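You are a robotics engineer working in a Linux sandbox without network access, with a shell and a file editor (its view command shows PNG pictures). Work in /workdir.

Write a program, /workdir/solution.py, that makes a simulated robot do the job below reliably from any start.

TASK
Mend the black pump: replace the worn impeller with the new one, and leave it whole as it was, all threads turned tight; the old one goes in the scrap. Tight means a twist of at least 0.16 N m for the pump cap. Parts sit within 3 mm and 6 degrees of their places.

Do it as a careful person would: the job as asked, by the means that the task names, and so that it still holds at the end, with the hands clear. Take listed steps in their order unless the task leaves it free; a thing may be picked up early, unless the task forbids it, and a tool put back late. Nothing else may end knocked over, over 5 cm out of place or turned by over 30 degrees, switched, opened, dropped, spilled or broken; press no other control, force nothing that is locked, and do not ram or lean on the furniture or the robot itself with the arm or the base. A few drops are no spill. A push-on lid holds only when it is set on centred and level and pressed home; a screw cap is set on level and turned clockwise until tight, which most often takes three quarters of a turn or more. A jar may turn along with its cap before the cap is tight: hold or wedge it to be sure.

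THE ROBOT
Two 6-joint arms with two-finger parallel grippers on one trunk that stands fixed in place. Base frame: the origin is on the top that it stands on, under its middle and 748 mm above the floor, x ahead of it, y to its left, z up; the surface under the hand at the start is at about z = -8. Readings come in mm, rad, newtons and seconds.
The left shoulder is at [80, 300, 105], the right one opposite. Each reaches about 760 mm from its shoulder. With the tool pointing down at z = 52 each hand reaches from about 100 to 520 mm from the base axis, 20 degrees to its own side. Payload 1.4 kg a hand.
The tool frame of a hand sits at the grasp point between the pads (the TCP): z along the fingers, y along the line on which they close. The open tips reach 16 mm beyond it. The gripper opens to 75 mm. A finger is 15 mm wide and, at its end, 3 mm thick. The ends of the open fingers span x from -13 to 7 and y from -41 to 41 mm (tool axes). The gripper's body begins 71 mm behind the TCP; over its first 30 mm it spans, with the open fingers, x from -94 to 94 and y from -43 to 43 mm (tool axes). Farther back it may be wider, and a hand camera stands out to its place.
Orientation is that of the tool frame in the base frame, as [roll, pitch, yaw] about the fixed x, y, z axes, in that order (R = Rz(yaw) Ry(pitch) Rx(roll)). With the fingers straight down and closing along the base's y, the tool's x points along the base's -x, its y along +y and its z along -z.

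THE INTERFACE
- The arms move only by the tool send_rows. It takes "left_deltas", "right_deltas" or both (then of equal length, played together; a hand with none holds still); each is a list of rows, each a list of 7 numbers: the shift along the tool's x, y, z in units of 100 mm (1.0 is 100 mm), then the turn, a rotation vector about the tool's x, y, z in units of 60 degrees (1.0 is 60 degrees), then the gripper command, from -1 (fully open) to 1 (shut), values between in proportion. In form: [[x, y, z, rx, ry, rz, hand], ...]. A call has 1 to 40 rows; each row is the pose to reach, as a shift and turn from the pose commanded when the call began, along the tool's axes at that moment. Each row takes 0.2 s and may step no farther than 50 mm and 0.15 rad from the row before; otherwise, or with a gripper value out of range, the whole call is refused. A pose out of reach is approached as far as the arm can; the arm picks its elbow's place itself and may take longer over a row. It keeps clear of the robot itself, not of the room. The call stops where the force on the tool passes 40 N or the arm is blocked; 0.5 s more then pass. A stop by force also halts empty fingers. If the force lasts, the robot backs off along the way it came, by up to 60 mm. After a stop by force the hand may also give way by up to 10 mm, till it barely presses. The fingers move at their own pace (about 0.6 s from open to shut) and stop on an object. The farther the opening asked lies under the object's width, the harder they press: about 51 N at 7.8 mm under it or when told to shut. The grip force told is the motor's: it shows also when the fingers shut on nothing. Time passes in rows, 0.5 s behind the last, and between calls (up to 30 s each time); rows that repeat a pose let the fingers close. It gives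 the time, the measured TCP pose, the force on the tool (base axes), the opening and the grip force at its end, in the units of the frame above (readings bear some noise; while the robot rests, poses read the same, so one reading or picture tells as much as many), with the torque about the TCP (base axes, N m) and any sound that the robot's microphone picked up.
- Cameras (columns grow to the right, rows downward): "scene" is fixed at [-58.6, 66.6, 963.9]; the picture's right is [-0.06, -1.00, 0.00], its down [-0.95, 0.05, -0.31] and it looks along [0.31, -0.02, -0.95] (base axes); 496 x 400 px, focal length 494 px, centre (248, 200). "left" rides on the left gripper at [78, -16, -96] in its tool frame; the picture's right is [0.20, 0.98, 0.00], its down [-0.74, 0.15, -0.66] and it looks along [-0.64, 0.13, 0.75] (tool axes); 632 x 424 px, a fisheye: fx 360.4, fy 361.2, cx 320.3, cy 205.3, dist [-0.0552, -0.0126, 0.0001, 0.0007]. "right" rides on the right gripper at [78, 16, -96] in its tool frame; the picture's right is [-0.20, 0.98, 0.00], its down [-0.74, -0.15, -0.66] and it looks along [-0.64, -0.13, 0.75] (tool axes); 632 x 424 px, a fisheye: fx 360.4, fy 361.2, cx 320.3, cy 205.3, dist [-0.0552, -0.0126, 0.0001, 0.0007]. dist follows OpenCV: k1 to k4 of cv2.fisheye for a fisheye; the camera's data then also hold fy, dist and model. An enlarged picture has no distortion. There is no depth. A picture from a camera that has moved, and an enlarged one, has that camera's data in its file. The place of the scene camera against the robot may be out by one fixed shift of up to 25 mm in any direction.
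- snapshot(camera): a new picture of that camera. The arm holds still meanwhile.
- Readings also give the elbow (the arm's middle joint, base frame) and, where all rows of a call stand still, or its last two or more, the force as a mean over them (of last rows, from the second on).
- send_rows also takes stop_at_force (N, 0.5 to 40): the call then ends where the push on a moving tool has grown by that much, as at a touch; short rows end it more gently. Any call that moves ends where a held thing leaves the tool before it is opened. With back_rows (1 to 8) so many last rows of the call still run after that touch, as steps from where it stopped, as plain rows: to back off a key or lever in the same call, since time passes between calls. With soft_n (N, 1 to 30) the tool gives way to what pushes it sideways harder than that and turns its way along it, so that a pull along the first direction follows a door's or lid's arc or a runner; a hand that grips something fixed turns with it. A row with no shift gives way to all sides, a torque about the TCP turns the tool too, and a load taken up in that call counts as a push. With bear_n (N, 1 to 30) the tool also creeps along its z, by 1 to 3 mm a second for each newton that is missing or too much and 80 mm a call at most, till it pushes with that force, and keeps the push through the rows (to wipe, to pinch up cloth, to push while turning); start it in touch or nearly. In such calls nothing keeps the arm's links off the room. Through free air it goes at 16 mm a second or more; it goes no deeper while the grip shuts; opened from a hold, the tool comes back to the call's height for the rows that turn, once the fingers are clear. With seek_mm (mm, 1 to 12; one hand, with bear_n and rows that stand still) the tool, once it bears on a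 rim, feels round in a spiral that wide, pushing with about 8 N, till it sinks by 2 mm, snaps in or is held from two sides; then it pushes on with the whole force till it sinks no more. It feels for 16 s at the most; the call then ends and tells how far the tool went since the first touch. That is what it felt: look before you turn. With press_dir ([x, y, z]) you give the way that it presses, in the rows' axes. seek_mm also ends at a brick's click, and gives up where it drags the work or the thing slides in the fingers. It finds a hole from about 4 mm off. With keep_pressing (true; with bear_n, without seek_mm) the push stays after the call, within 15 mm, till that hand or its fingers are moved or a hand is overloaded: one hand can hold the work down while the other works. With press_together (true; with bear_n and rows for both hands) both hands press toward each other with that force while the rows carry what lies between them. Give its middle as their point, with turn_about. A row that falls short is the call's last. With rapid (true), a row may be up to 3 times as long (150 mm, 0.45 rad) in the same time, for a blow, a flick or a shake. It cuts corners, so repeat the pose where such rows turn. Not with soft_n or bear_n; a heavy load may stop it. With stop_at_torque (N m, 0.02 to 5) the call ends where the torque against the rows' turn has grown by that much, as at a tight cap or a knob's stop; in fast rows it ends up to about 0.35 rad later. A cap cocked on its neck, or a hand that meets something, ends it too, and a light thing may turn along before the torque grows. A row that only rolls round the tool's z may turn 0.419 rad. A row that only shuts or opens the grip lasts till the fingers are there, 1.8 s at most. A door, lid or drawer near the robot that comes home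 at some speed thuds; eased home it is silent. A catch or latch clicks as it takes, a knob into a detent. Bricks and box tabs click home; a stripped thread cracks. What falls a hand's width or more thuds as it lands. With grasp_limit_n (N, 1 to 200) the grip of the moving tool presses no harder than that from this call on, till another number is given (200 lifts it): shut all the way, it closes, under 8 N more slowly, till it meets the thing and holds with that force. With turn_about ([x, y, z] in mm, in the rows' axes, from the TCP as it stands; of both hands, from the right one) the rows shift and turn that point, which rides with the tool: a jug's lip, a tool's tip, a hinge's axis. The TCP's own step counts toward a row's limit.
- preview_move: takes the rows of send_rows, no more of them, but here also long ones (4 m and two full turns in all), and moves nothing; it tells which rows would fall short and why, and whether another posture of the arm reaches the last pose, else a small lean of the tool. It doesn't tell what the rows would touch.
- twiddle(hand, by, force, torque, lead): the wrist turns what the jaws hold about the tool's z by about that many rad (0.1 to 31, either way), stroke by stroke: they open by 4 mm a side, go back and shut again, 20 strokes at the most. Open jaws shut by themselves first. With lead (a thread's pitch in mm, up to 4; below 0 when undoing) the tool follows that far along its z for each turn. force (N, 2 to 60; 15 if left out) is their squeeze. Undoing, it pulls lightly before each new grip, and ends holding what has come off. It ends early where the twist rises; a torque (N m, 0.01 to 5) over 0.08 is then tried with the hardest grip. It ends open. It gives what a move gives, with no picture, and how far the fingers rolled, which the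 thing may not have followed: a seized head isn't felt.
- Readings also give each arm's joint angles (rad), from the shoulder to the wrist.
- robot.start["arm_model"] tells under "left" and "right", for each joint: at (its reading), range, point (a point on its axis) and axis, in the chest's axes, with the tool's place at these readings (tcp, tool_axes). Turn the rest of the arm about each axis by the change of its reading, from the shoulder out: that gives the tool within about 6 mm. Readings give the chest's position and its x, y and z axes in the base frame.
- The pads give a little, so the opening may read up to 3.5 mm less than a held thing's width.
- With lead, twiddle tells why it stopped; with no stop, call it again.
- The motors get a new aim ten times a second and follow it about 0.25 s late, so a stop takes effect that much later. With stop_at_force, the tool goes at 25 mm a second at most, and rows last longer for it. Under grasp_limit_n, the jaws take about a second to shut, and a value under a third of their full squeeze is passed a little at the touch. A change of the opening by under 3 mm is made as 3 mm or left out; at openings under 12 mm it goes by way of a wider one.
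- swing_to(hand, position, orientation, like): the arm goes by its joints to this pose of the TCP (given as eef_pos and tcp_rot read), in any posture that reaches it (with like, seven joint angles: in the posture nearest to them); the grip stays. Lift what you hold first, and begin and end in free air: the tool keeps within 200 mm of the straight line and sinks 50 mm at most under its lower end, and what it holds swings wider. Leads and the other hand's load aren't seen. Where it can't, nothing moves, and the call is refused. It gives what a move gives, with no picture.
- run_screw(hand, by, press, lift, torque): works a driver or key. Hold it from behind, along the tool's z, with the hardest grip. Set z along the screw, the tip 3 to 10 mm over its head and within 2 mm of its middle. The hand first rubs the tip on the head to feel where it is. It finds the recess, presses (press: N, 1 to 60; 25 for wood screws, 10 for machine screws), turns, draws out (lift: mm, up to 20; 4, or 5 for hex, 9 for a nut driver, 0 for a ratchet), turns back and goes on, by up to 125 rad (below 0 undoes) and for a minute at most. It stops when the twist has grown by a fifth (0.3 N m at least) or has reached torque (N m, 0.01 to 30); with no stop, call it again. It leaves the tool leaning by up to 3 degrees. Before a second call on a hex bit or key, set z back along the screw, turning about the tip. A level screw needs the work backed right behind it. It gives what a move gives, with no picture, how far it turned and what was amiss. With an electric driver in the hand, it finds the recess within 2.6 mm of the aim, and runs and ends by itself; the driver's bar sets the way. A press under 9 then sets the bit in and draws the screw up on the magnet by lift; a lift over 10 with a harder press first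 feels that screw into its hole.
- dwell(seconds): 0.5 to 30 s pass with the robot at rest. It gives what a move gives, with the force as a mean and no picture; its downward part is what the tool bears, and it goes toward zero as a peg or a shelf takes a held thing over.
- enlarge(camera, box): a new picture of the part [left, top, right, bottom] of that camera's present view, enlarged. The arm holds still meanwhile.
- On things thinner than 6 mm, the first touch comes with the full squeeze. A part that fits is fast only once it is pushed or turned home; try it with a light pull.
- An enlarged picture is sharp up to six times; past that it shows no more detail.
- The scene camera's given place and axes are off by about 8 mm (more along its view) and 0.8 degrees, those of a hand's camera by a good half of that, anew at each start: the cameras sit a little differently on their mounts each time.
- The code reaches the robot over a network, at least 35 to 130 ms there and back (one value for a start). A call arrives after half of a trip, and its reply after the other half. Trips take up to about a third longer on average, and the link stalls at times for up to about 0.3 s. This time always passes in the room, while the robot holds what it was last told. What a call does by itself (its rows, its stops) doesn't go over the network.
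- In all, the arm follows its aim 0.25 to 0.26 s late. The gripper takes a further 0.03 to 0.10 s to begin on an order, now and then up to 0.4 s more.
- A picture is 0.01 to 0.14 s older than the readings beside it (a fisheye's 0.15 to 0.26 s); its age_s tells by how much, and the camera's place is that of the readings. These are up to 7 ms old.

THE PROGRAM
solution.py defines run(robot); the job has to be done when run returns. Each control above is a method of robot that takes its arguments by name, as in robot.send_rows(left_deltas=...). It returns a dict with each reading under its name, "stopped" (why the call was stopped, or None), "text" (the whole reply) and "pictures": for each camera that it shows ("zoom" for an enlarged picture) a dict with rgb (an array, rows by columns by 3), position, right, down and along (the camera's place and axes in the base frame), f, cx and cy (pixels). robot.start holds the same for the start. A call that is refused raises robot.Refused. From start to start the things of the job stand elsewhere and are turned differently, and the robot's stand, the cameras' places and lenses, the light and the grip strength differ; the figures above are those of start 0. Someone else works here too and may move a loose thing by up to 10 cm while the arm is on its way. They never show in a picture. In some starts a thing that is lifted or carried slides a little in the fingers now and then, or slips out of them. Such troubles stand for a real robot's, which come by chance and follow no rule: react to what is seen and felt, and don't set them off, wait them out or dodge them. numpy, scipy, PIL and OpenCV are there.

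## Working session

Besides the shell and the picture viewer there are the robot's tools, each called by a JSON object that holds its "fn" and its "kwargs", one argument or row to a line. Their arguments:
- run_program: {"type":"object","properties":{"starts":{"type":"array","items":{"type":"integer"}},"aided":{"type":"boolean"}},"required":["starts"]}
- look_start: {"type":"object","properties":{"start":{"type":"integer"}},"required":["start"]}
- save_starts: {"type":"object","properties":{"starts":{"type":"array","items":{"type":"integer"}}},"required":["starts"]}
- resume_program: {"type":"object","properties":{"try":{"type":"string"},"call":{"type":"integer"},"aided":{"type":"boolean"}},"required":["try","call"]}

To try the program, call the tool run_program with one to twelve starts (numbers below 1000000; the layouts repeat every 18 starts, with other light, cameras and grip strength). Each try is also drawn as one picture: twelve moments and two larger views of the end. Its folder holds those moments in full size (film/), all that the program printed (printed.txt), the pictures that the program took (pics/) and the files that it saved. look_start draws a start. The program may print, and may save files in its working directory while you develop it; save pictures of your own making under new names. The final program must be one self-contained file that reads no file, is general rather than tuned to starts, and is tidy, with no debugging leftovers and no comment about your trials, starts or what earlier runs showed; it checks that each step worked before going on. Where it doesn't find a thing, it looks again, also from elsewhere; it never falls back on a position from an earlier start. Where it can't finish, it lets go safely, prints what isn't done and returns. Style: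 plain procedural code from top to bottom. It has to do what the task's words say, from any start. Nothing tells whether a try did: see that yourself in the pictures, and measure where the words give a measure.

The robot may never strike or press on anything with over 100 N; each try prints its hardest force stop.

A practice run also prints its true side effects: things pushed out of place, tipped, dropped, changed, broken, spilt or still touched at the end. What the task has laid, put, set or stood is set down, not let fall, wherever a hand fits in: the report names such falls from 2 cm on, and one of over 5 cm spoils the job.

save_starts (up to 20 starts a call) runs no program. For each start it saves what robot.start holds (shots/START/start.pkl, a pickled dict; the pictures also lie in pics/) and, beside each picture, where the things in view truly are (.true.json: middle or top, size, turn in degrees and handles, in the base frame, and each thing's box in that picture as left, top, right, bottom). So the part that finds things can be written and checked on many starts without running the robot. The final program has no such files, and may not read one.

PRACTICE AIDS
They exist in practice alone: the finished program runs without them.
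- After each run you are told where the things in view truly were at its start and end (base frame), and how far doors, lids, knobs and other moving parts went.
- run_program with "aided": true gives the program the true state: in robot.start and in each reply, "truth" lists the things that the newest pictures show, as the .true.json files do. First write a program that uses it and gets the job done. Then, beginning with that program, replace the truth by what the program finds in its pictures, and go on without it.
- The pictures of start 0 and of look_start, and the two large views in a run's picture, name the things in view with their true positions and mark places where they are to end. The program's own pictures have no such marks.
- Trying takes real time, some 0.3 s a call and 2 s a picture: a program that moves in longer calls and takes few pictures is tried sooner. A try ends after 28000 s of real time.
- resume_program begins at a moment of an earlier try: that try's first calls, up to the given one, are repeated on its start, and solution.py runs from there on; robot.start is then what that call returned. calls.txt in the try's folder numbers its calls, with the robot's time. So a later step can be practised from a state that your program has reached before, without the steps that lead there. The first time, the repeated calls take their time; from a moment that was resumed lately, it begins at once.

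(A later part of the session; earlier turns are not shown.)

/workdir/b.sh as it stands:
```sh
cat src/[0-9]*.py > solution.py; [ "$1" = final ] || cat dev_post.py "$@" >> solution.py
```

```bash
cd /workdir && ls runs/084_start155 && wc -l runs/084_start155/calls.txt && awk 'NR>=1' runs/084_start155/calls.txt | cut -c1-150 | sed -n 1,5p; cat dev_post.py | head -120; cat src/10_arm.py
```

```text
calls.txt
film
film.png
pics
printed.txt
solution.py
1024 runs/084_start155/calls.txt
1 0.1 s preview_move
2 3.8 s send_rows
3 4.8 s send_rows
4 6.0 s dwell
5 6.1 s enlarge


# ---- development helpers
import pickle,time,traceback,zlib
np.set_printoptions(precision=1,suppress=True,linewidth=200)
LOG=[]; DEV=SimpleNamespace(cell=None,T={},t=0,calls=0,keep=True)
def rel(a,b):
    p,R=compose(inverse(a),b); return f"{p}{np.degrees(turn_vector(R))}"
def dump():
    for e in LOG:
        if 'rgb' in e['pic']: e['pic']=dict(e['pic']); e['pic']['png']=cv2.imencode('.jpg',e['pic'].pop('rgb'),[1,97])[1]
    pickle.dump(LOG,open('log.pkl','wb'))
class Spy:
    def __init__(s,r): s.r=r; s.start=r.start; s.Refused=r.Refused; s.see(r.start)
    def see(s,r):
        DEV.t=r.get('time_s',DEV.t)
        for t in r.get('truth') or []:
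            o=DEV.T.get(t['name']); DEV.T[t['name']]=t
            if o and 'centre' in t and DEV.cell and t['name'] in NAMES.values() and not any(a.held and NAMES[a.held.name]==t['name'] for a in DEV.cell.arms) and np.linalg.norm(np.subtract(o['centre'],t['centre']))>12:
                say('MOVED',t['name'],o['centre'],t['centre'],t['tilt'])
        if r.get('stopped'): say('STOP',r['stopped'].split('): ')[-1][:60].split(';')[0])
        if r.get('sound'): say('SOUND',r['sound'])
        if 'out of reach' in r.get('text','') and 'time_s' in r: say('OOR',r['text'][r['text'].find('out of reach')+48:][:80].replace('\n',' '))
        return r
    def __getattr__(s,n):
        def f(**k):
            DEV.calls+=1; r=getattr(s.r,n)(**k)
            if n=='preview_move' and 'every row is in reach' not in r['text'] and DEV.calls>getattr(DEV,'lp',-9)+1: say('preview',r['text'][30:110].replace('\n',' '))
            if n=='preview_move' and 'every row is in reach' not in r['text']: DEV.lp=DEV.calls
            return r if n=='preview_move' else s.see(r)
        return f
NAMES={'cap':'pump cap','strainer':'coin strainer','worn impeller':'worn impeller','new impeller':'new impeller','scrap tray':'scrap','leaflet':'leaflet','pump':'pump cap'}
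def say(*a): print(f'{DEV.t:.0f}#{DEV.calls}',*a)
def tz(th):
    t=DEV.T.get(NAMES[th.name]); return t and f"T{[int(x) for x in t['centre']]}y{t['yaw']:.0f}t{t['tilt']}"
def wrapf(name,after=None,before=None):
    f=globals()[name]
    def g(*a,**k):
        b=before(*a,**k) if before else None
        r=f(*a,**k)
        if after: after(r,b,*a,**k)
        return r
    globals()[name]=g
def _mv(v,b,p,*a): v.entry=dict(tag='',pic=p,items=[],t=DEV.t,truth=list(DEV.T.values())); LOG.append(v.entry)
wrapf('make_view',_mv)
wrapf('look',lambda v,b,arm,box=None:v.entry.update(side=arm.side,tool=tool_pose(arm),pose=v.pose,q=joints_of(arm),gap=reading(arm,'finger_gap')))
def _loc(r,b,view,shape,pose,*a,**k):
    n=next((t.name for t in DEV.cell.things if t.shape is shape),'?')
    if n=='pump' and shape.edges[:,2].max()>90: n='capped'
    view.entry['items'].append((n,r[0],r[1]))
    if r[1]<.48 and 'confirm' not in ''.join(traceback.format_stack()): say('low',n,round(r[1],2),'pic',len(LOG)-1)
wrapf('locate',_loc)
wrapf('make_cell',lambda c,b,r:setattr(DEV,'cell',c))
wrapf('locate_fingers',lambda r,b,*a:say('fingers',round(r[1],2)))
wrapf('survey_pump',lambda r,b,cell,arm:say('pump',arm.side,cell.pump.pose[0],np.degrees(arm.offsets)))
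wrapf('check_hold',lambda r,b,arm:say('hold',arm.held.name[:4],rel(b,arm.hold),tz(arm.held)),lambda arm:arm.hold)
wrapf('grasp',None,lambda cell,arm,th:say('take',arm.side,th.name,tz(th)))
wrapf('note_place',lambda r,b,cell,th,p:say('found',th.name,p[0],f'y{np.degrees(heading(p[1])):.0f}t{np.degrees(tilt_of(p[1])):.0f}',tz(th)))
wrapf('confirm',lambda r,b,cell,v,th,p:r[1]>.4 and say(' confirm',th.name[:4],r[0][0],f't{np.degrees(tilt_of(r[0][1])):.0f}',round(r[1],2),'pic',len(LOG)-1))
wrapf('panorama',lambda r,b,cell,arm,p:say('panorama',arm.side,p,len(r),'to pic',len(LOG)-1))
wrapf('close_on',None,lambda arm,th:th.name!='cap' and say(' at',rel(tool_pose(arm),th.pose).split(']')[0]))
wrapf('let_go',lambda r,b,arm,*a:say('let go',b.name,b.pose[0],tz(b)),lambda arm,*a:arm.held)
wrapf('press',lambda r,b,arm,f:say(' press',f,in_pump(DEV.cell,arm)[0],reading(arm,'wrist_force')[2],tz(arm.held)))
wrapf('turn_tight',lambda r,b,cell,arm:r and say(' tight',reading(arm,'wrist_torque')[2],tz(cell.cap)))
wrapf('comes_off',lambda r,b,arm:say(' off?',round(tool_pose(arm)[0][2]-b,1)),lambda arm:tool_pose(arm)[0][2])
wrapf('check_seated',lambda r,b,cell,arm,th,s:say('seated',rel(cell.pump.pose,LOG[-1]['items'][-1][1]),round(LOG[-1]['items'][-1][2],2),tz(th)))
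wrapf('back_off',None,lambda c:say('BACK OFF pic',len(LOG)-1))
def checkpoint(cell,name):
    r=cell.robot; R=[a.reading for a in cell.arms]; cell.robot=None
    for a in cell.arms: a.robot=None; a.reading={k:v for k,v in a.reading.items() if k!='pictures'}
    pickle.dump(cell,open(f'cell_{DEV.calls}.pkl','wb')); cell.robot=r
    for a,x in zip(cell.arms,R): a.robot=r; a.reading=x
wrapf('lift_clear',lambda r,b,cell,arm:checkpoint(cell,''))
def resume(run,call,skip,scenario=None,stop=99):
    global make_cell,persist
    DEV.width=200
    def make_cell(robot):
        c=pickle.load(open(f'/workdir/runs/{run}/cell_{call}.pkl','rb')); c.robot=robot; DEV.cell=c; DEV.calls=call
        for a in c.arms: a.robot=robot
        for t,f in zip(c.things,FRESH(robot).things):
            t.__dict__.setdefault('left_at',t.pose[0]); [t.__dict__.setdefault(k,v) for k,v in f.__dict__.items()]
            if t is not c.pump and t is not c.stand: u=t.grip is t.under; t.shape,t.top,t.under,t.tint,t.grain=f.shape,f.top,f.under,f.tint,f.grain; t.grip=t.under if u else t.top
        DEV.cell=c; c.surveyed=c.pump.pose; c.stand.shape=stand_shape(c.arms); c.pump.shape=pump_shape(c.cap.seat[0][2] if on_thread(c.cap) else None)
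        if scenario: scenario(c)
        return c
    p=persist; n=[0]
    def persist(c,*a):
        n[0]+=1
        return True if n[0]<=skip or n[0]>stop else p(c,*a)
FRESH=make_cell
def drop(cell,x,y):
    arm=cell.worker; th=arm.held; p,R=tool_pose(arm); d=cell.pump.pose[0]+cell.pump.pose[1]@[x,y,0]-held_pose(arm)[0]; d[2]=0
    move_straight(arm,(p+d,R),5); th.pose=held_pose(arm); th.left_at=th.pose[0]; set_opening(arm,45); th.lost=True; cell.robot.dwell(seconds=2); cell.robot.snapshot(camera=arm.side); say('DROP',th.name,x,y,tz(th)); back_off(cell)
PERSIST=persist
def drops(cell,places):
    th=cell.worker.held
    for x,y in places:
        drop(cell,x,y); checkpoint(cell,'')
        def again(cell): fetch(cell,cell.worker,th,True); hover_over_pump(cell,cell.worker); rise(cell.worker,12,10)
        ok=PERSIST(cell,again); say('RECOVERED' if ok else 'Error FAILED')
        if not ok: break
_run=run
def run(robot):
    import io,contextlib
    buf=io.StringIO(); t0=time.time(); c0=time.process_time()
    try:
        with contextlib.redirect_stdout(buf):
            try: _run(Spy(robot))
            except Exception: print('CRASH',traceback.format_exc()[-900:])
    finally:
        dump(); text=buf.getvalue(); open('dev.txt','w').write(text)
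        L=text.split('\n'); keys=('Setback','STOP','MOVED','DROP','OOR','Not done','mended','CRASH','Error','RECOV')
        print(' | '.join(l[:110] for l in L if any(k in l for k in keys))[:DEV.__dict__.get('width',420)],f'[{time.time()-t0:.0f}s cpu {time.process_time()-c0:.0f}, {sum(" press 9" in l for l in L)} pecks, {len(LOG)} pics]')
# ---------------------------------------------------------------- arms

JOINTS = [0, 1, 3, 4, 5, 6]
POINTING_DOWN = np.diag([-1.0, 1.0, -1.0])
LIMIT_MARGIN = 0.045
MM_PER_RAD = 45.0


def make_arm(robot, side):
    model = robot.start["arm_model"][side]
    chest = np.array(robot.start["chest position"], float)
    arm = SimpleNamespace(
        robot=robot, side=side, reading=robot.start, opening=75.0,
        zero=np.array(model["at"])[JOINTS], limits=np.array(model["range"])[JOINTS],
        points=np.array(model["point"])[JOINTS] + chest, axes=unit(np.array(model["axis"], float)[JOINTS]),
        tool=(np.array(model["tcp"]) + chest, nearest_rotation(np.array(model["tool_axes"]).T)),
        offsets=np.zeros(6), mount=None, held=None, hold=None)
    arm.base = arm.points[0, :2]
    arm.home = bearing(arm, read_pose(arm)[0])
    arm.aim = joints_of(arm)
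    return arm


def reading(arm, name):
    return arm.reading[arm.side + "_" + name]


def read_pose(arm):
    return np.array(reading(arm, "eef_pos"), float), Rotation.from_euler("xyz", reading(arm, "tcp_rot")).as_matrix()


def forward(arm, q):
    """Tool pose, Jacobian and joint places at joint angles q."""
    rotation, shift, axes, points = np.eye(3), np.zeros(3), [], []
    for axis, point, change in zip(arm.axes, arm.points, q - arm.zero):
        axes.append(rotation @ axis)
        points.append(rotation @ point + shift)
        step = turn(axis * change)
        shift, rotation = shift + rotation @ (point - step @ point), rotation @ step
    pose = compose((shift, rotation), arm.tool)
    axes, points = np.array(axes), np.array(points)
    return pose, np.vstack([np.cross(axes, pose[0] - points).T, axes.T]), points


def solve_joints(arm, pose, q):
    """Joint angles for a tool pose, followed from q; None if the arm is too short."""
    q = np.array(q, float)
    for _ in range(40):
        now, jacobian, _ = forward(arm, q)
        error = np.r_[pose[0] - now[0], turn_vector(pose[1] @ now[1].T)]
        if np.abs(error[:3]).max() < 0.01 and np.abs(error[3:]).max() < 1e-4:
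            return q
        step = np.linalg.lstsq(jacobian, error, rcond=None)[0]
        q += step * min(1.0, 0.4 / np.abs(step).max())
    return None


def joints_of(arm):
    """The true joint angles, as far as the offsets of their readings are known."""
    q = np.array(reading(arm, "joint angles"))[JOINTS]
    solved = solve_joints(arm, read_pose(arm), q)
    return arm.offsets + (q if solved is None else solved)


def tool_pose(arm):
    return forward(arm, joints_of(arm))[0]


def held_pose(arm):
    return compose(tool_pose(arm), arm.hold)


def keep_within_limits(arm, q, margin):
    """Both the true angles and their readings have to stay in range."""
    low, high = arm.limits[:, 0] + np.maximum(arm.offsets, 0), arm.limits[:, 1] + np.minimum(arm.offsets, 0)
    return np.clip(q, low + margin, high - margin)


def bearing(arm, position):
    offset = position[:2] - arm.base
    return np.arctan2(offset[1], offset[0])


def posture_for(arm, pose):
    """Elbow-up joint angles for a pose with the fingers about downward; None if out of reach."""
    direction = bearing(arm, pose[0])
    roll = wrap(heading(pose[1] @ POINTING_DOWN) - direction)
    sign = arm.axes[0, 2]
    q = solve_joints(arm, pose, [sign * direction, 0.5, 1.4, 1.2, np.pi / 2, -sign * roll])
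    return q if q is not None and np.all(q == keep_within_limits(arm, q, LIMIT_MARGIN)) else None


def rows_for(arm, aims):
    start, spin, rows = inverse(forward(arm, arm.aim - arm.offsets)[0]), np.zeros(3), []
    for q in aims:
        shift, rotation = compose(start, forward(arm, q - arm.offsets)[0])
        short = turn_vector(rotation)
        spin = min((short, short - 2 * np.pi * unit(short)), key=lambda option: np.linalg.norm(option - spin))
        rows.append([*(shift / 100), *(spin / (np.pi / 3)), 1 - 2 * arm.opening / 75])
    return {arm.side + "_deltas": rows}


def check_fingers(arm):
    thing = arm.held
    if thing and reading(arm, "finger_gap") < max(1.0, thing.grip.width - 6):
        thing.pose, thing.seat, thing.lost = held_pose(arm), None, True
        thing.left_at = thing.pose[0]
        arm.held = None
        raise Setback(f"the {thing.name} has left the fingers")


def in_short_steps(arm, aims):
    """The aims, with more put between them wherever a step would be too long for a row."""
    filled = []
    for previous, aim in zip([arm.aim, *aims], aims):
        shift, rotation = compose(inverse(forward(arm, previous)[0]), forward(arm, aim)[0])
        parts = int(max(np.linalg.norm(shift) / 42, np.linalg.norm(turn_vector(rotation)) / 0.135)) + 1
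        filled += list(np.linspace(previous, aim, parts + 1)[1:])
    return filled


def send(arm, aims):
    """Plays joint aims as rows, keeps track of the aim that is left standing and tells whether all were in reach."""
    aims = in_short_steps(arm, aims)
    for first in range(0, len(aims), 18):
        batch = aims[first:first + 18]
        arm.reading = arm.robot.send_rows(**rows_for(arm, batch))
        cut_short = bool(arm.reading["stopped"]) or "out of reach" in arm.reading["text"]
        arm.aim = joints_of(arm) if cut_short else batch[-1]
        check_fingers(arm)
        if arm.reading["stopped"]:
            raise Setback(f"the {arm.side} arm was stopped on its way")
        if cut_short:
            return False
    return True


def friction_lag(arm, q):
    """How far each joint trails its aim; the shoulder's friction grows with its load."""
    stretch = np.linalg.norm(forward(arm, q)[2][4, :2] - arm.base)
    return np.array([7.5, 1.5 + 0.052 * stretch, 12.5, 10.0, 10.0, 11.0]) * 1e-3


def follow(arm, path, free=True):
    """Follows a joint path, leading each joint by the lag that its friction causes; free means through free air."""
    before = joints_of(arm)
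    lead, last, aims = arm.aim - before, before, []
    for q in path:
        moving, lag = np.abs(q - last) > 1e-3, friction_lag(arm, q)
        lead = np.where(moving, np.sign(q - last) * lag, np.clip(lead, -lag, lag))
        last = np.where(moving, q, last)
        aims.append(q + lead)
    if send(arm, aims) and free:
        after = joints_of(arm)
        slid = (after - before) * np.sign(lead) > 0.006
        arm.aim = arm.aim - 0.4 * slid * (arm.aim - after - lead)


def posture_near(arm, pose, q):
    """Joint angles for a pose near q; where the wrist is at its limit, the hand leans about the fingers."""
    position, axes = pose
    for _ in range(3):
        q = solve_joints(arm, (position, axes), q)
        if q is None:
            raise Setback(f"the {arm.side} arm cannot reach far enough")
        q = keep_within_limits(arm, q, 0.02)
        axes = forward(arm, q)[0][1]
    return q


def follow_poses(arm, poses, free):
    path = [joints_of(arm)]
    for pose in poses:
        path.append(posture_near(arm, pose, path[-1]))
    follow(arm, path[1:], free)


def move_straight(arm, pose, step, free=True):
    start = tool_pose(arm)
    shift, spin = pose[0] - start[0], turn_vector(pose[1] @ start[1].T)
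    count = int(max(np.linalg.norm(shift) / step, np.linalg.norm(spin) / 0.09)) + 1
    parts = np.arange(1, count + 1) / count
    follow_poses(arm, [(start[0] + part * shift, turn(part * spin) @ start[1]) for part in parts], free)


def rise(arm, height, step, free=True, way=UP):
    """Moves straight up by that height, or by as much of it as is in reach."""
    position, axes = tool_pose(arm)
    for part in np.linspace(1, 0.1, 10):
        pose = position + part * height * way, axes
        if solve_joints(arm, pose, joints_of(arm)) is not None:
            move_straight(arm, pose, step, free)
            return


def pose_error(arm, pose):
    """What is missing to a pose: three lengths, and three angles weighted as lengths."""
    now = tool_pose(arm)
    return np.r_[pose[0] - now[0], MM_PER_RAD * turn_vector(pose[1] @ now[1].T)]


def best_correction(arm, pose):
    """Joint changes toward a pose nearby. A joint that moves lands roughly, so few of them are moved."""
    error = pose_error(arm, pose)
    jacobian = forward(arm, joints_of(arm))[1] * np.repeat([1, MM_PER_RAD], 3)[:, None]
    options = []
    for used in grid_of(*[(0, 1)] * 6)[1:]:
        change = np.linalg.lstsq(jacobian * used, error, rcond=None)[0] * used
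        options.append((np.sum((jacobian @ change - error) ** 2) + np.sum((0.0012 * jacobian * used) ** 2), change))
    return min(options, key=lambda option: option[0])[1]


def settle(arm, pose, within, tries=8):
    """Moves to a pose nearby and corrects until the readings agree with it."""
    pose = forward(arm, posture_near(arm, pose, joints_of(arm)))[0]
    if np.linalg.norm(pose_error(arm, pose)) > 6:
        move_straight(arm, pose, 5.0)
    for _ in range(tries):
        if np.linalg.norm(pose_error(arm, pose)) < within:
            break
        before, change = joints_of(arm), best_correction(arm, pose)
        follow(arm, [before + change])
        stuck = (joints_of(arm) - before) * np.sign(change) < 0.4 * np.abs(change)
        arm.aim = arm.aim - 0.002 * stuck * np.sign(change)


def press(arm, force):
    """Pushes straight down, a little at a time, until the arm feels that force (N)."""
    position, axes = forward(arm, arm.aim)[0]
    for depth in np.arange(1, 25) * 2.5:
        q = solve_joints(arm, (position - depth * UP, axes), arm.aim)
        if q is None or reading(arm, "wrist_force")[2] > force:
            return
        send(arm, [q])


def relax(arm):
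    """Takes the push, pull or twist off the arm."""
    send(arm, [joints_of(arm)])


def set_opening(arm, opening):
    """Opens or shuts the fingers and returns the gap that they come to."""
    arm.opening, arm.held = opening, None
    send(arm, [arm.aim] * 2)
    return reading(arm, "finger_gap")
```

```bash
cd /workdir && sh b.sh; cat src/65_find.py
```

```text
# ---------------------------------------------------------------- searching the table

TILE = 90.0
TUMBLED = (0.7, 1.57, 2.0, 2.42, np.pi)
ROLLS = (-1.4, -0.85, -0.4, 0.0, 0.4, 0.85, 1.4)


def in_the_way(arm):
    return [(arm.held.shape, held_pose(arm))] if arm.held else []


def look_out(cell, arm, box=None):
    """A picture for searching; it notes where it was taken and what may hide things in it."""
    view = look(arm, box)
    view.arm, view.tool = arm, tool_pose(arm)
    view.others = in_the_way(arm) + [(t.shape, t.pose) for t in (cell.stand, cell.pump, cell.leaflet) if not t.lost]
    return view


def blank_known(cell, view):
    """Blanks out the outlines of known things, so that they are not taken for something else."""
    known = [t for t in cell.things if not (t.lost or t.seat or t is view.arm.held)]
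    points = np.vstack([seen_edges(view, t.shape, t.pose, view.others)[0] for t in known])
    for point, pixel in zip(points, np.round(project(view, points)).astype(int).tolist()):
        cv2.circle(view.blocked, pixel, round(2 * pixels_per_mm(view, point)), 255, -1)


def panorama(cell, arm, position):
    """Pictures from a hand that rolls round at one place."""
    views = []
    park(cell, other_arm(cell, arm))
    if not arm.held:
        set_opening(arm, 0)
    for roll in ROLLS:
        q = lean_to_reach(arm, hand_pose(arm, position, roll))
        if q is not None and clearances(cell, arm, [forward(arm, q)[0]]).min() > 15 and can_take_posture(arm, q):
            travel(cell, arm, forward(arm, q)[0])
            views.append(look_out(cell, arm))
            blank_known(cell, views[-1])
    return views


def lookouts(cell, last_place):
    """Arms and places to look from: over where a thing was last, from where the hands park, and from the middle."""
    def short_of(arm, place, back):
        offset = place[:2] - arm.base
        return arm, np.r_[arm.base + unit(offset) * np.clip(np.linalg.norm(offset) - back, 150, 400), cell.table + 160]

    places = [short_of(cell.worker, last_place, back) for back in (0, 170)] if last_place is not None else []
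    places += [(arm, parking_place(arm)) for arm in (cell.worker, cell.helper)]
    middle = np.array([250.0, 0, 0]) if cell.pump.lost else cell.pump.pose[0]
    return places + [short_of(arm, middle, 200 if cell.pump.lost else 30) for arm in (cell.worker, cell.helper)]


def has_tint(thing, tones):
    tint = tones @ [[1, 1], [-1, 0], [0, -1]]
    return np.all((tint > thing.tint[0]) & (tint < thing.tint[1]), axis=-1)


def of_its_colour(view, thing):
    """Marks the pixels at and next to which the picture has a thing's tint."""
    size = view.focal[0] / 120
    mask = has_tint(thing, cv2.GaussianBlur(tone_of(view.rgb), (0, 0), size))
    return cv2.dilate(mask.astype(np.uint8), np.ones((2 * round(size) - 1,) * 2))


def match_scores(view, shape, places, axes, blur):
    """How much of a shape matches at some places. Tipped and seen from afar, it must not pass for any long edge."""
    middle = places.mean(0)
    points, tangents, weights = outline(shape, (view.pose[0] - middle) @ axes)
    stride = np.count_nonzero(weights) // 90 + 1
    pick = np.flatnonzero(weights)[::stride]
    points, tangents, weights = points[pick] @ axes.T, tangents[pick] @ axes.T, weights[pick] * stride
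    agreement = edge_agreement(view, points + places[:, None], tangents, blur * pixels_per_mm(view, middle))
    if view.fisheye is None or tilt_of(axes) < 0.1:
        return agreement @ weights
    directions = (pixels_and_normals(view, points + middle, tangents)[1] @ [1, 1j]) ** 2
    return agreement @ weights - 0.8 * np.abs(np.maximum(agreement, 0) @ (weights * directions))


def scan(view, thing, tiles, rotations, step, reach=TILE / 2):
    """For each tile and rotation, the best (score, pose) of a thing that rests there, among places of its colour."""
    shifts = grid_of(steps(reach, step), steps(reach, step), [0])
    tinted, found = of_its_colour(view, thing), []
    for tile in tiles:
        middles = tile + shifts + thing.shape.edges[:, 2].mean() * UP
        likely = (sample(tinted, project(view, middles)) > 0) & ~behind(view, middles, view.others)
        for axes in rotations if likely.any() else ():
            turned = thing.shape.edges[:, :3] @ axes.T
            places = tile + shifts[likely] - np.r_[turned.mean(0)[:2], turned[:, 2].min(initial=0)]
            scores = match_scores(view, thing.shape, places, axes, 0.6 * step)
            found.append((scores.max(), (places[scores.argmax()], axes)))
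    return found


def foremost(found, count, per_place):
    """The best of some (score, pose, ...) entries, with only so many of them at one place."""
    kept = []
    for entry in sorted(found, key=lambda entry: -entry[0]):
        if len(kept) < count and sum(np.linalg.norm(entry[1][0] - other[1][0]) < 30 for other in kept) < per_place:
            kept.append(entry)
    return kept


def tiles_around(place, reach, height):
    tiles = grid_of(steps(reach, TILE), steps(reach, TILE), [0])
    return np.r_[place[:2], height] + tiles[np.linalg.norm(tiles, axis=1) <= reach]


def attitudes(thing, tilts, step=0.37):
    """Rotations of a thing that is tipped by each of some angles, toward all sides."""
    spins = np.arange(0, max(thing.period, 0.1) - 0.01, 0.2 if thing.radius > 50 else 0.35)
    return [about_z(side) @ turn([tilt, 0, 0]) @ about_z(spin) for tilt in tilts for spin in spins
            for side in np.linspace(0, 2 * np.pi, 1 + int(2 * np.pi / step * np.sin(tilt)), endpoint=False)]


def pump_candidates(cell, view, tiles):
    """The pump is sought by its cap."""
    tiles = np.vstack([tiles + (CAP_SEAT + lift) * UP for lift in (-12, 12)])
    caps = scan(view, cell.cap, tiles, [about_z(k * np.pi / 4) for k in range(4)], 6.5)
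    for _, (position, _) in foremost(caps, 5, 1):
        ray = position + 20 * UP - view.pose[0]
        shifts = np.array([ray * k + (x, y, 0) for k, x, y in grid_of(steps(0.12, 0.04), (-4, 4), (-4, 4))])
        foot = upright(*(position - CAP_SEAT * UP))
        for pose in best_places(view, cell.pump.shape, foot, shifts, steps(np.pi, 0.12), blur=4, count=2, apart=12):
            pose, share = fit([(view, cell.pump.shape)], pose, 9, slack=(30, 30, 20, 0.06, 0.06, 0.2))
            yield share * np.mean(in_sight(view, project(view, points_of(cell.pump.shape, pose)))) ** 0.5, pose


def candidates(cell, view, thing, tiles, tilts):
    if thing is cell.pump:
        return pump_candidates(cell, view, tiles)
    return foremost(scan(view, thing, tiles, attitudes(thing, tilts), 1.6 + 0.1 * thing.radius), 5, 1)


def whereabouts(cell, thing, lookout):
    """Tiles and tilts to search, the likeliest first. A part that was lost may lie on the pump or have tumbled."""
    searches = [(tiles_around(lookout, 600, cell.table), [0])]
    if thing.grip and thing.pose:
        searches.append((tiles_around(thing.left_at, 330, cell.table), TUMBLED))
        on_pump = cell.pump.pose[0] + np.outer([IMPELLER_SEAT, SHAFT_TOP, STRAINER_SEAT, RIM], UP)
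        over_pump = np.linalg.norm((thing.left_at - cell.pump.pose[0])[:2]) < 60
        searches.insert(0 if over_pump else 2, (on_pump, [0, 0.3, 0.6]))
        searches.append((np.vstack([on_pump, tiles_around(on_pump[0], TILE, cell.table + 37)]), [0, *TUMBLED]))
    return searches


def evidence(view, thing, pose):
    """Refines a pose; gives it with the number of edges confirmed beyond those that chance would give."""
    pose, share = fit([(view, thing.shape)], pose, 1.7 * thing.grain, (8, 8, 5, 0.2, 0.2, 0.3), view.others)
    return (share - 0.35) * seen_edges(view, thing.shape, pose, view.others)[2].sum(), pose


def ways_to_lie(cell, view, thing, pose):
    """The best matches, for every tilt, of a part at about the same place in the picture."""
    points, poses, step = points_of(thing.shape, pose), [], 2.6 * thing.grain / thing.radius
    tiles, ray = [np.r_[points.mean(0)[:2], points[:, 2].min()]], points.mean(0) - view.pose[0]
    if tiles[0][2] > cell.table + 20:
        tiles = tiles[0] + np.outer(cell.table + np.linspace(37, RIM, 7) - tiles[0][2], ray / ray[2])
    for tilt in np.linspace(0, np.pi, round(np.pi / step)):
        matches = scan(view, thing, tiles, attitudes(thing, [tilt], step), thing.grain, 12 + 3 * thing.grain)
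        poses += [match[1] for match in foremost(matches, 8, 8)]
    return poses


def credible(cell, view, thing, pose):
    """Whether a match has the thing's colour, rests on something and lies where no other part is known to be."""
    points = points_of(thing.shape, pose)
    pixels = project(view, points.mean(0) + np.vstack([part * (points - points.mean(0)) for part in (0.4, 0.8)]))
    seen = in_sight(view, pixels)
    if thing.tint and has_tint(thing, tone_of(sample(view.rgb, pixels)))[seen].sum() <= 0.4 * seen.sum():
        return False
    aloft = thing.grip and points[:, 2].min() > cell.table + 25
    if aloft and distance_to(cell.pump.shape.solids, cell.pump.pose, points).min() > 8:
        return False
    return not any(np.linalg.norm(t.pose[0] - pose[0]) < 30 for t in cell.things if t.grip and not (t.lost or t.seat))


def confirm(cell, view, thing, pose):
    """Enlarges a candidate; gives its pose and its share, marked down if it is hidden or edge-on."""
    travel(cell, view.arm, view.tool)
    pixels = project(view, points_of(thing.shape, pose))
    middle, half = (pixels.max(0) + pixels.min(0)) / 2, max(45, 0.8 * np.ptp(pixels, axis=0).max())
    box = np.clip([middle - half, middle + half], 0, view.size).astype(int).ravel().tolist()
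    close = suited_to(thing, look_out(cell, view.arm, box))
    rivals = ways_to_lie(cell, close, thing, pose) if thing.grip and thing.pose else []
    blank_known(cell, close)
    if rivals:
        pose = max((evidence(close, thing, start) for start in (pose, *rivals)), key=lambda found: found[0])[1]
    lean = 0.05 if tilt_of(pose[1]) < 0.2 else 0.3
    pose, share = locate(close, thing.shape, pose, (10, 8), steps(min(0.24, thing.period), 0.08), lean, close.others)
    eye = (close.pose[0] - pose[0]) @ pose[1]
    shown = seen_edges(close, thing.shape, pose, close.others)[2].sum() / outline(thing.shape, eye)[2].sum()
    return pose, share * min(1, 2 * shown, 0.75 + abs(unit(eye)[2])) * credible(cell, close, thing, pose)


def spot_thing(cell, views, thing):
    """The pose of a thing that shows in one of the views, else None."""
    best, best_share, views = None, 0.46, [suited_to(thing, view) for view in views]
    for tiles, tilts in whereabouts(cell, thing, views[0].tool[0]):
        found = []
        for view in views:
            found += [(*match, view) for match in candidates(cell, view, thing, tiles, tilts)]
            view.fields.clear()
        for _, pose, view in foremost(found, 7 if tilts is TUMBLED else 4, 2):
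            pose, share = confirm(cell, view, thing, pose)
            if share > best_share:
                best, best_share = pose, share
            if best_share > 0.55:
                return best
    return best


def spot_leaflet(cell, views):
    """The leaflet is too large for one view; it stands about square to the pump."""
    shape, (origin, axes) = cell.leaflet.shape, cell.pump.pose
    places = origin + grid_of(steps(420, 12), np.arange(100, 450, 12), [0]) @ axes.T
    found = []
    for angle in steps(0.36, 0.06):
        rotation = axes @ about_z(angle)
        points, tangents = shape.edges[::5, :3] @ rotation.T + places[:, None], shape.edges[::5, 3:6] @ rotation.T
        scores = sum(edge_agreement(view, points, tangents, 6).sum(1) for view in views)
        found += [(scores[k], (places[k], rotation)) for k in np.argsort(-scores)[:3]]
    fits = []
    for _, pose in sorted(found, key=lambda entry: -entry[0])[:10]:
        sights = [(view, shape) for view in views if len(seen_edges(view, shape, pose)[0]) > 70]
        fits += [fit(sights, pose, 12, slack=(20, 20, 2, 0.01, 0.01, 0.1))] if sights else []
    pose, share = max(fits, key=lambda result: result[1], default=(None, 0))
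    return pose if share > 0.35 else None


def find(cell, *things):
    """Looks for those of the things that are lost, from one place after another."""
    lost = [thing for thing in things if thing.lost]
    for thing in lost:
        set_seat(cell, thing, None)
    for arm, position in lookouts(cell, lost[0].left_at) if lost else ():
        views = panorama(cell, arm, position)
        for thing in lost if views else ():
            pose = spot_leaflet(cell, views) if thing is cell.leaflet else spot_thing(cell, views, thing)
            if pose:
                note_place(cell, thing, pose)
        park(cell, cell.helper)
        lost = [thing for thing in lost if thing.lost]
        if not lost:
            return
    if lost:
        raise NotFound(f"the {lost[0].name} is nowhere to be seen")


def set_seat(cell, thing, seat):
    """Notes where in the pump a thing sits; None if it has come out."""
    thing.seat = seat
    if seat:
        thing.pose, thing.lost = compose(cell.pump.pose, seat), False
        thing.left_at = thing.pose[0]
    if thing is cell.cap:
        cell.pump.shape = pump_shape(seat[0][2] if on_thread(thing) else None)


def on_thread(cap):
    return bool(cap.seat) and np.linalg.norm(cap.seat[0][:2]) < 4 and cap.seat[0][2] < THREAD_START + 2


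def note_place(cell, thing, pose):
    """Heights seen from afar are rough, so what lies apart from the pump is taken to rest on the table."""
    if thing.grip or thing is cell.tray:
        sunk = cell.table - points_of(thing.shape, pose)[:, 2].min()
        if sunk > 0 or np.linalg.norm((pose[0] - cell.pump.pose[0])[:2]) > 120:
            pose = pose[0] + sunk * UP, pose[1]
    thing.pose, thing.lost = pose, False
    if thing.left_at is None and thing is not cell.pump:
        thing.left_at = pose[0]
    if thing.grip:
        seat = compose(inverse(cell.pump.pose), pose)
        set_seat(cell, thing, seat if np.linalg.norm(seat[0][:2]) < 40 else None)
```

{"fn": "run_program", "kwargs": {
  "starts": [155],
  "aided": true
}}

```text
start 155: the program ran to its end; ended at 976 s after 817 calls; force stops 0; side effects: none; picture: runs/085_start155/film.png
truly, at the start (base frame, mm): new impeller middle [340.0, -76.0, 4.0], turned 152.0 degrees; pump cap middle [313.0, 73.0, 87.0], turned 123.0 degrees; scrap tray top [205.0, 211.0, -4.0], turned -101.0 degrees; scrap middle [205.0, 211.0, 5.0], turned -101.0 degrees; leaflet middle [590.0, -62.0, 125.0], turned -114.0 degrees
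truly, at the end (base frame, mm): pump cap middle [313.0, 73.0, 86.0], turned -97.0 degrees; worn impeller middle [206.0, 213.0, 8.0], turned -88.0 degrees; scrap tray top [205.0, 211.0, -4.0], turned -101.0 degrees; scrap middle [205.0, 211.0, 5.0], turned -101.0 degrees; leaflet middle [590.0, -62.0, 125.0], turned -114.0 degrees
The pump is mended. [896s cpu 126, 3 pecks, 98 pics]
```

```bash
cd /workdir && cut -c1-170 runs/085_start155/dev.txt; awk '{print $1,$2,$4}' runs/084_start155/calls.txt | awk '$2>640 && $2<900' | awk '{printf "%s:%s:%s ", $1,$2,substr($3,1,2)}' | fold -w 200
```

```text
9#8 fingers 0.73
18#16 fingers 0.8
47#53 panorama left [210.  297.4 165. ] 7 to pic 10
128#112 panorama right [ 205.7 -264.5  165. ] 7 to pic 21
153#117  confirm pump [321.5  58.7 -15.2] t2 0.56 pic 22
153#117 found pump [321.5  58.7 -15.2] y-99t2 T[313, 73, 87]y123t0
175#131 pump left [320.1  74.7  -2.9] [-0.  -0.7 -0.  -1.1  0.9  4. ]
204#168 panorama left [210.  297.4 165. ] 7 to pic 32
204#168 found leaflet [600.3 -42.5  -4.5] y-113t0 T[590, -62, 125]y-114t0
229#181  confirm scra [209.8 179.4 -15.4] t2 0.49 pic 35
234#185 found scrap tray [209.8 179.4 -15.4] y81t2 T[205, 211, 5]y-101t0
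301#241 panorama right [ 205.7 -264.5  165. ] 7 to pic 47
321#246  confirm new  [345.3 -88.5 -15.3] t1 0.6 pic 48
321#246 found new impeller [345.3 -88.5 -15.3] y30t1 T[340, -76, 4]y152t0
344#261  off? 0.5
348#264 let go cap [320.4  74.   70.3] T[313, 73, 88]y-128t0
375#280  off? 0.5
379#283 let go cap [322.7  75.3  71.6] T[313, 73, 90]y50t0
406#299  off? 0.4
410#302 let go cap [321.5  74.1  73.4] T[313, 73, 91]y-127t0
437#318  off? 10.9
440#321 hold cap [-0.5 -0.4  0.6][-0.3 -0.1  0.3] T[315, 77, 130]y51t0
458#332 let go cap [448.3 209.9  -2.9] T[442, 211, 14]y-10t0
458#333 take left strainer T[313, 73, 73]y-97t0
480#355  at [-2.1  0.2 23.8
485#360 hold stra [ 0.2  0.6 -1.2][-0.4  0.3 -0.1] T[313, 73, 101]y-97t0
499#370 let go strainer [205.2  -0.7  -2.8] T[198, 2, 2]y-116t0
499#371 take left worn impeller T[313, 73, 49]y-97t0
516#389  at [-0.5  0.6 29.9
524#394 hold worn [-0.3  0.3 -0.5][-0.   0.3 -0.4] T[315, 71, 104]y-97t0
542#408 let go worn impeller [213.3 211.6  -3.1] T[206, 213, 8]y-88t0
546#413 take left new impeller T[340, -76, 4]y152t0
572#435  at [-2.1 -0.7 27.9
578#440 hold new  [-1.   0.3  0.2][-0.4 -0.   0.6] T[340, -76, 35]y153t0
588#446 hold new  [-0.4  0.3 -0.2][ 0.3 -1.6 -0.3] T[312, 71, 106]y23t2
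630#487  press 9 [-0.4  0.4 50.1] 9.3 T[313, 72, 55]y24t3
641#500  press 22 [-0.8  1.4 43.8] 22.7 T[313, 73, 50]y23t3
646#503 let go new impeller [321.4  74.   42.3] T[313, 73, 50]y23t3
647#505 seated [-0.1  0.2 45.6][ 2.3  0.7 -0. ] 0.76 T[313, 73, 50]y23t3
647#506 take left strainer T[198, 2, 2]y-116t0
666#524  at [-0.6 -0.5 24.7
672#529 hold stra [ 0.4  0.9 -0. ][ 0.1 -0.  -0.1] T[198, 1, 32]y-116t0
677#534 hold stra [-0.2 -0.3  0.2][-0.1  0.1 -0. ] T[314, 77, 105]y-96t1
698#555  press 9 [ 0.6  1.5 69.2] 10.9 T[313, 73, 73]y-95t0
701#558  press 12 [ 0.8  1.6 69.2] 13.8 T[313, 73, 73]y-95t0
705#561 let go strainer [321.2  74.   66.4] T[313, 73, 73]y-95t0
706#563 seated [ 0.1  0.7 69.7][-0.  -0.   1.1] 0.69 T[313, 73, 73]y-95t0
706#564 take left cap T[442, 211, 14]y-10t0
736#591 hold cap [-0.1  0.  -0.2][ 0.1 -0.   0.7] T[442, 211, 46]y-10t0
744#597 hold cap [-0.2 -0.3  0.1][-0.2 -0.3 -0.1] T[311, 74, 111]y-97t1
767#621  press 9 [ 2.5  0.7 76.7] 9.4 T[313, 73, 92]y-97t0
778#632 let go cap [320.3  73.5  73.7] T[313, 73, 91]y-136t0
826#678 let go cap [319.7  74.7  72.3] T[313, 73, 90]y42t0
872#723 let go cap [321.   76.3  71.8] T[313, 73, 88]y-134t0
920#769 let go cap [319.2  74.3  69.6] T[313, 73, 87]y44t0
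960#808  tight 1.05 T[313, 73, 86]y-97t0
964#811 let go cap [320.1  76.1  68.9] T[313, 73, 86]y-97t0
The pump is mended.
466:640.6:pr 467:642.2:se 468:643.3:dw 469:643.5:en 470:649.3:pr 471:651.5:se 472:652.7:dw 473:652.8:en 474:682.9:pr 475:685.2:se 476:686.3:dw 477:686.5:en 478:692.7:pr 479:693.8:se 480:694.9:dw 481:6
95.1:en 482:701.2:pr 483:702.7:se 484:703.8:dw 485:703.9:en 486:711.0:pr 487:715.3:se 488:717.4:se 489:721.7:pr 490:722.9:se 491:724.7:pr 492:724.8:pr 493:725.0:pr 494:725.1:pr 495:729.4:se 496:732.7:
se 497:733.8:dw 498:734.0:en 499:737.7:se 500:739.8:se 501:740.6:se 502:741.3:pr 503:745.6:se 504:747.2:se 505:748.1:se 506:750.3:se 507:751.2:se 508:751.9:pr 509:754.1:se 510:761.1:se 511:761.9:se 51
2:763.1:se 513:763.3:pr 514:763.4:pr 515:767.7:se 516:772.0:se 517:773.2:se 518:774.3:dw 519:774.4:sn 520:774.6:pr 521:774.8:pr 522:776.4:se 523:777.5:dw 524:777.7:sn 525:777.9:pr 526:778.0:pr 527:779
.4:se 528:780.6:dw 529:780.7:sn 530:780.9:pr 531:781.0:pr 532:782.5:se 533:783.6:dw 534:783.8:sn 535:783.9:pr 536:784.0:pr 537:785.5:se 538:786.6:dw 539:786.8:sn 540:786.9:pr 541:787.1:pr 542:788.6:se
 543:789.8:dw 544:789.9:sn 545:790.1:pr 546:790.2:pr 547:792.0:se 548:793.2:dw 549:793.3:sn 550:802.1:pr 551:804.6:se 552:805.7:dw 553:805.8:en 554:812.3:pr 555:814.0:se 556:815.1:dw 557:815.3:en 558:
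822.1:pr 559:825.6:se 560:826.7:dw 561:826.8:en 562:834.9:pr 563:836.2:se 564:836.4:pr 565:836.5:pr 566:840.9:se 567:842.9:se 568:844.0:dw 569:844.2:en 570:845.4:pr 571:845.6:pr 572:846.6:se 573:848.3
:se 574:849.1:se 575:850.0:se 576:851.1:dw 577:851.2:en 578:852.6:se 579:854.7:se 580:855.5:se 581:856.4:se 582:857.2:se 583:858.1:se 584:859.3:se 585:861.6:se 586:862.7:dw 587:863.0:en 588:863.7:pr 5
89:863.9:pr 590:868.1:se 591:870.0:se 592:871.1:dw 593:871.2:en 594:872.9:dw 595:873.0:en 596:875.3:se 597:876.2:se 598:877.3:dw 599:877.4:en 600:880.9:se 601:882.0:dw 602:882.1:en 603:883.7:se 604:88
4.8:dw 605:885.0:en 606:886.7:se 607:887.6:se 608:888.8:dw 609:888.9:en 610:890.5:se 611:891.3:se 612:892.2:se 613:893.0:se 614:894.9:se 615:896.0:dw 616:896.1:en 617:897.7:se 618:898.9:dw 619:899.0:e
n 
```

```bash
cd /workdir && ls runs/084_start155/pics | head -400 | tr '\n' ' ' | fold -w 200 | head -30; cat mont.py; ls runs/084_start155/film; awk '$4=="snapshot"||$4=="enlarge"{n++; printf "%d=%s@%d%s ", n,$1,$2,substr($4,1,1)}' runs/084_start155/calls.txt | fold -w 200
```

```text
000_left.json 000_left.png 000_right.json 000_right.png 000_scene.json 000_scene.png 006_zoom.json 006_zoom.png 009_zoom.json 009_zoom.png 015_zoom.json 015_zoom.png 018_zoom.json 018_zoom.png 027_lef
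t.json 027_left.png 032_left.json 032_left.png 038_left.json 038_left.png 044_left.json 044_left.png 049_left.json 049_left.png 055_left.json 055_left.png 060_left.json 060_left.png 067_zoom.json 067_
zoom.png 072_zoom.json 072_zoom.png 077_zoom.json 077_zoom.png 082_zoom.json 082_zoom.png 092_right.json 092_right.png 098_right.json 098_right.png 1037_zoom.json 1037_zoom.png 103_right.json 103_righ
t.png 1074_zoom.json 1074_zoom.png 109_right.json 109_right.png 114_right.json 114_right.png 120_right.json 120_right.png 125_right.json 125_right.png 131_zoom.json 131_zoom.png 137_zoom.json 137_zoom
.png 142_zoom.json 142_zoom.png 147_zoom.json 147_zoom.png 155_left.json 155_left.png 161_left.json 161_left.png 166_left.json 166_left.png 171_left.json 171_left.png 177_left.json 177_left.png 182_le
ft.json 182_left.png 187_left.json 187_left.png 193_zoom.json 193_zoom.png 197_zoom.json 197_zoom.png 202_zoom.json 202_zoom.png 207_zoom.json 207_zoom.png 213_zoom.json 213_zoom.png 217_zoom.json 217
_zoom.png 222_zoom.json 222_zoom.png 226_zoom.json 226_zoom.png 236_right.json 236_right.png 241_right.json 241_right.png 246_right.json 246_right.png 251_right.json 251_right.png 257_right.json 257_r
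ight.png 262_right.json 262_right.png 267_right.json 267_right.png 278_zoom.json 278_zoom.png 300_zoom.json 300_zoom.png 318_zoom.json 318_zoom.png 338_zoom.json 338_zoom.png 349_zoom.json 349_zoom.pn
g 370_zoom.json 370_zoom.png 382_zoom.json 382_zoom.png 394_zoom.json 394_zoom.png 416_zoom.json 416_zoom.png 426_zoom.json 426_zoom.png 435_zoom.json 435_zoom.png 439_zoom.json 439_zoom.png 452_zoom.
json 452_zoom.png 454_zoom.json 454_zoom.png 467_left.json 467_left.png 472_left.json 472_left.png 477_left.json 477_left.png 482_left.json 482_left.png 487_left.json 487_left.png 492_left.json 492_le
ft.png 497_left.json 497_left.png 502_zoom.json 502_zoom.png 506_zoom.json 506_zoom.png 510_zoom.json 510_zoom.png 514_zoom.json 514_zoom.png 519_zoom.json 519_zoom.png 523_zoom.json 523_zoom.png 527_
zoom.json 527_zoom.png 541_zoom.json 541_zoom.png 563_left.json 563_left.png 568_left.json 568_left.png 573_left.json 573_left.png 578_left.json 578_left.png 583_left.json 583_left.png 588_left.json 5
88_left.png 593_left.json 593_left.png 598_zoom.json 598_zoom.png 602_zoom.json 602_zoom.png 606_zoom.json 606_zoom.png 614_zoom.json 614_zoom.png 623_zoom.json 623_zoom.png 633_zoom.json 633_zoom.png
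 639_zoom.json 639_zoom.png 641_zoom.json 641_zoom.png 645_zoom.json 645_zoom.png 648_zoom.json 648_zoom.png 651_zoom.json 651_zoom.png 655_zoom.json 655_zoom.png 663_zoom.json 663_zoom.png 666_zoom.j
son 666_zoom.png 669_zoom.json 669_zoom.png 674_zoom.json 674_zoom.png 678_zoom.json 678_zoom.png 704_zoom.json 704_zoom.png 712_zoom.json 712_zoom.png 718_zoom.json 718_zoom.png 726_zoom.json 726_zoo
m.png 731_zoom.json 731_zoom.png 733_zoom.json 733_zoom.png 737_zoom.json 737_zoom.png 745_zoom.json 745_zoom.png 748_zoom.json 748_zoom.png 767_zoom.json 767_zoom.png 774_zoom.json 774_zoom.png 783_l
eft.json 783_left.png 788_left.json 788_left.png 793_left.json 793_left.png 798_left.json 798_left.png 803_left.json 803_left.png 808_left.json 808_left.png 813_left.json 813_left.png 818_zoom.json 81
8_zoom.png 826_zoom.json 826_zoom.png 832_zoom.json 832_zoom.png 843_zoom.json 843_zoom.png 849_zoom.json 849_zoom.png 851_zoom.json 851_zoom.png 856_zoom.json 856_zoom.png 859_zoom.json 859_zoom.png 
866_zoom.json 866_zoom.png 893_zoom.json 893_zoom.png 942_zoom.json 942_zoom.png 989_zoom.json 989_zoom.png import sys
from PIL import Image, ImageDraw
def mont(files,out,cols=3,scale=1.0,crop=None):
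    ims=[Image.open(f).convert('RGB') for f in files]
    if crop: ims=[i.crop(crop) for i in ims]
    if scale!=1: ims=[i.resize((int(i.width*scale),int(i.height*scale)),Image.LANCZOS) for i in ims]
    w=max(i.width for i in ims);h=max(i.height for i in ims)
    rows=(len(ims)+cols-1)//cols
    W=Image.new('RGB',(w*cols,h*rows))
    d=ImageDraw.Draw(W)
    for k,i in enumerate(ims):
        W.paste(i,(w*(k%cols),h*(k//cols)))
        t=files[k].replace('runs/','').replace('pics/','').replace('.png','')
        d.rectangle([w*(k%cols),h*(k//cols),w*(k%cols)+6*len(t)+4,h*(k//cols)+12],fill=(0,0,0))
        d.text((w*(k%cols)+2,h*(k//cols)),t,fill=(255,255,0))
    W.save(out)
if __name__=='__main__':
    mont(sys.argv[4:],sys.argv[1],int(sys.argv[2]),float(sys.argv[3]))
00_0s.png
01_35s.png
02_97s.png
03_124s.png
04_208s.png
05_309s.png
06_428s.png
07_589s.png
08_845s.png
09_988s.png
10_1176s.png
11_1350s.png
1=5@6e 2=8@8e 3=13@15e 4=16@17e 5=23@26s 6=28@30s 7=33@33s 8=38@36s 9=43@39s 10=48@43s 11=53@46s 12=58@81e 13=62@86e 14=66@92e 15=70@96e 16=79@107s 17=84@111s 18=89@115s 19=94@118s 20=99@121s 21=104@1
24s 22=109@127s 23=114@162e 24=119@171e 25=123@178e 26=128@186e 27=135@196s 28=140@200s 29=145@203s 30=150@206s 31=155@209s 32=160@213s 33=165@216s 34=170@229e 35=174@232e 36=178@237e 37=183@245e 38=1
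88@267e 39=192@272e 40=196@277e 41=200@283e 42=209@295s 43=214@299s 44=219@302s 45=224@305s 46=229@308s 47=234@312s 48=239@316s 49=249@335e 50=269@364e 51=286@394e 52=305@425e 53=315@443e 54=335@468e 
55=346@478e 56=358@492e 57=379@520e 58=388@527e 59=397@540e 60=401@546e 61=413@561e 62=415@564e 63=427@590s 64=432@594s 65=437@597s 66=442@600s 67=447@603s 68=452@606s 69=457@609s 70=461@622e 71=465@6
33e 72=469@643e 73=473@652e 74=477@686e 75=481@695e 76=485@703e 77=498@734e 78=519@774s 79=524@777s 80=529@780s 81=534@783s 82=539@786s 83=544@789s 84=549@793s 85=553@805e 86=557@815e 87=561@826e 88=5
69@844e 89=577@851e 90=587@863e 91=593@871e 92=595@873e 93=599@877e 94=602@882e 95=605@885e 96=609@888e 97=616@896e 98=619@899e 99=622@902e 100=627@907e 101=631@911e 102=657@937e 103=664@945e 104=670@
950e 105=678@960e 106=683@966e 107=685@968e 108=689@972e 109=697@979e 110=700@982e 111=718@1000e 112=725@1008e 113=734@1021s 114=739@1024s 115=744@1027s 116=749@1030s 117=754@1033s 118=759@1036s 119=7
64@1040s 120=768@1063e 121=776@1087e 122=782@1093e 123=793@1105e 124=799@1113e 125=801@1115e 126=805@1119e 127=808@1122e 128=815@1128e 129=842@1159e 130=890@1209e 131=936@1257e 132=983@1305e 133=1020@
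1340e 
```

```bash
cd /workdir && P=runs/084_start155/pics; python3 mont.py /tmp/m1.png 6 0.4 $P/{131,137,142,147,193,197,202,207,213,217,222,226,278,439,452,454,502,506,510,514,519,523,527,541,598,602,606,614,623,774}_zoom.png
```

```text
(no output)
```

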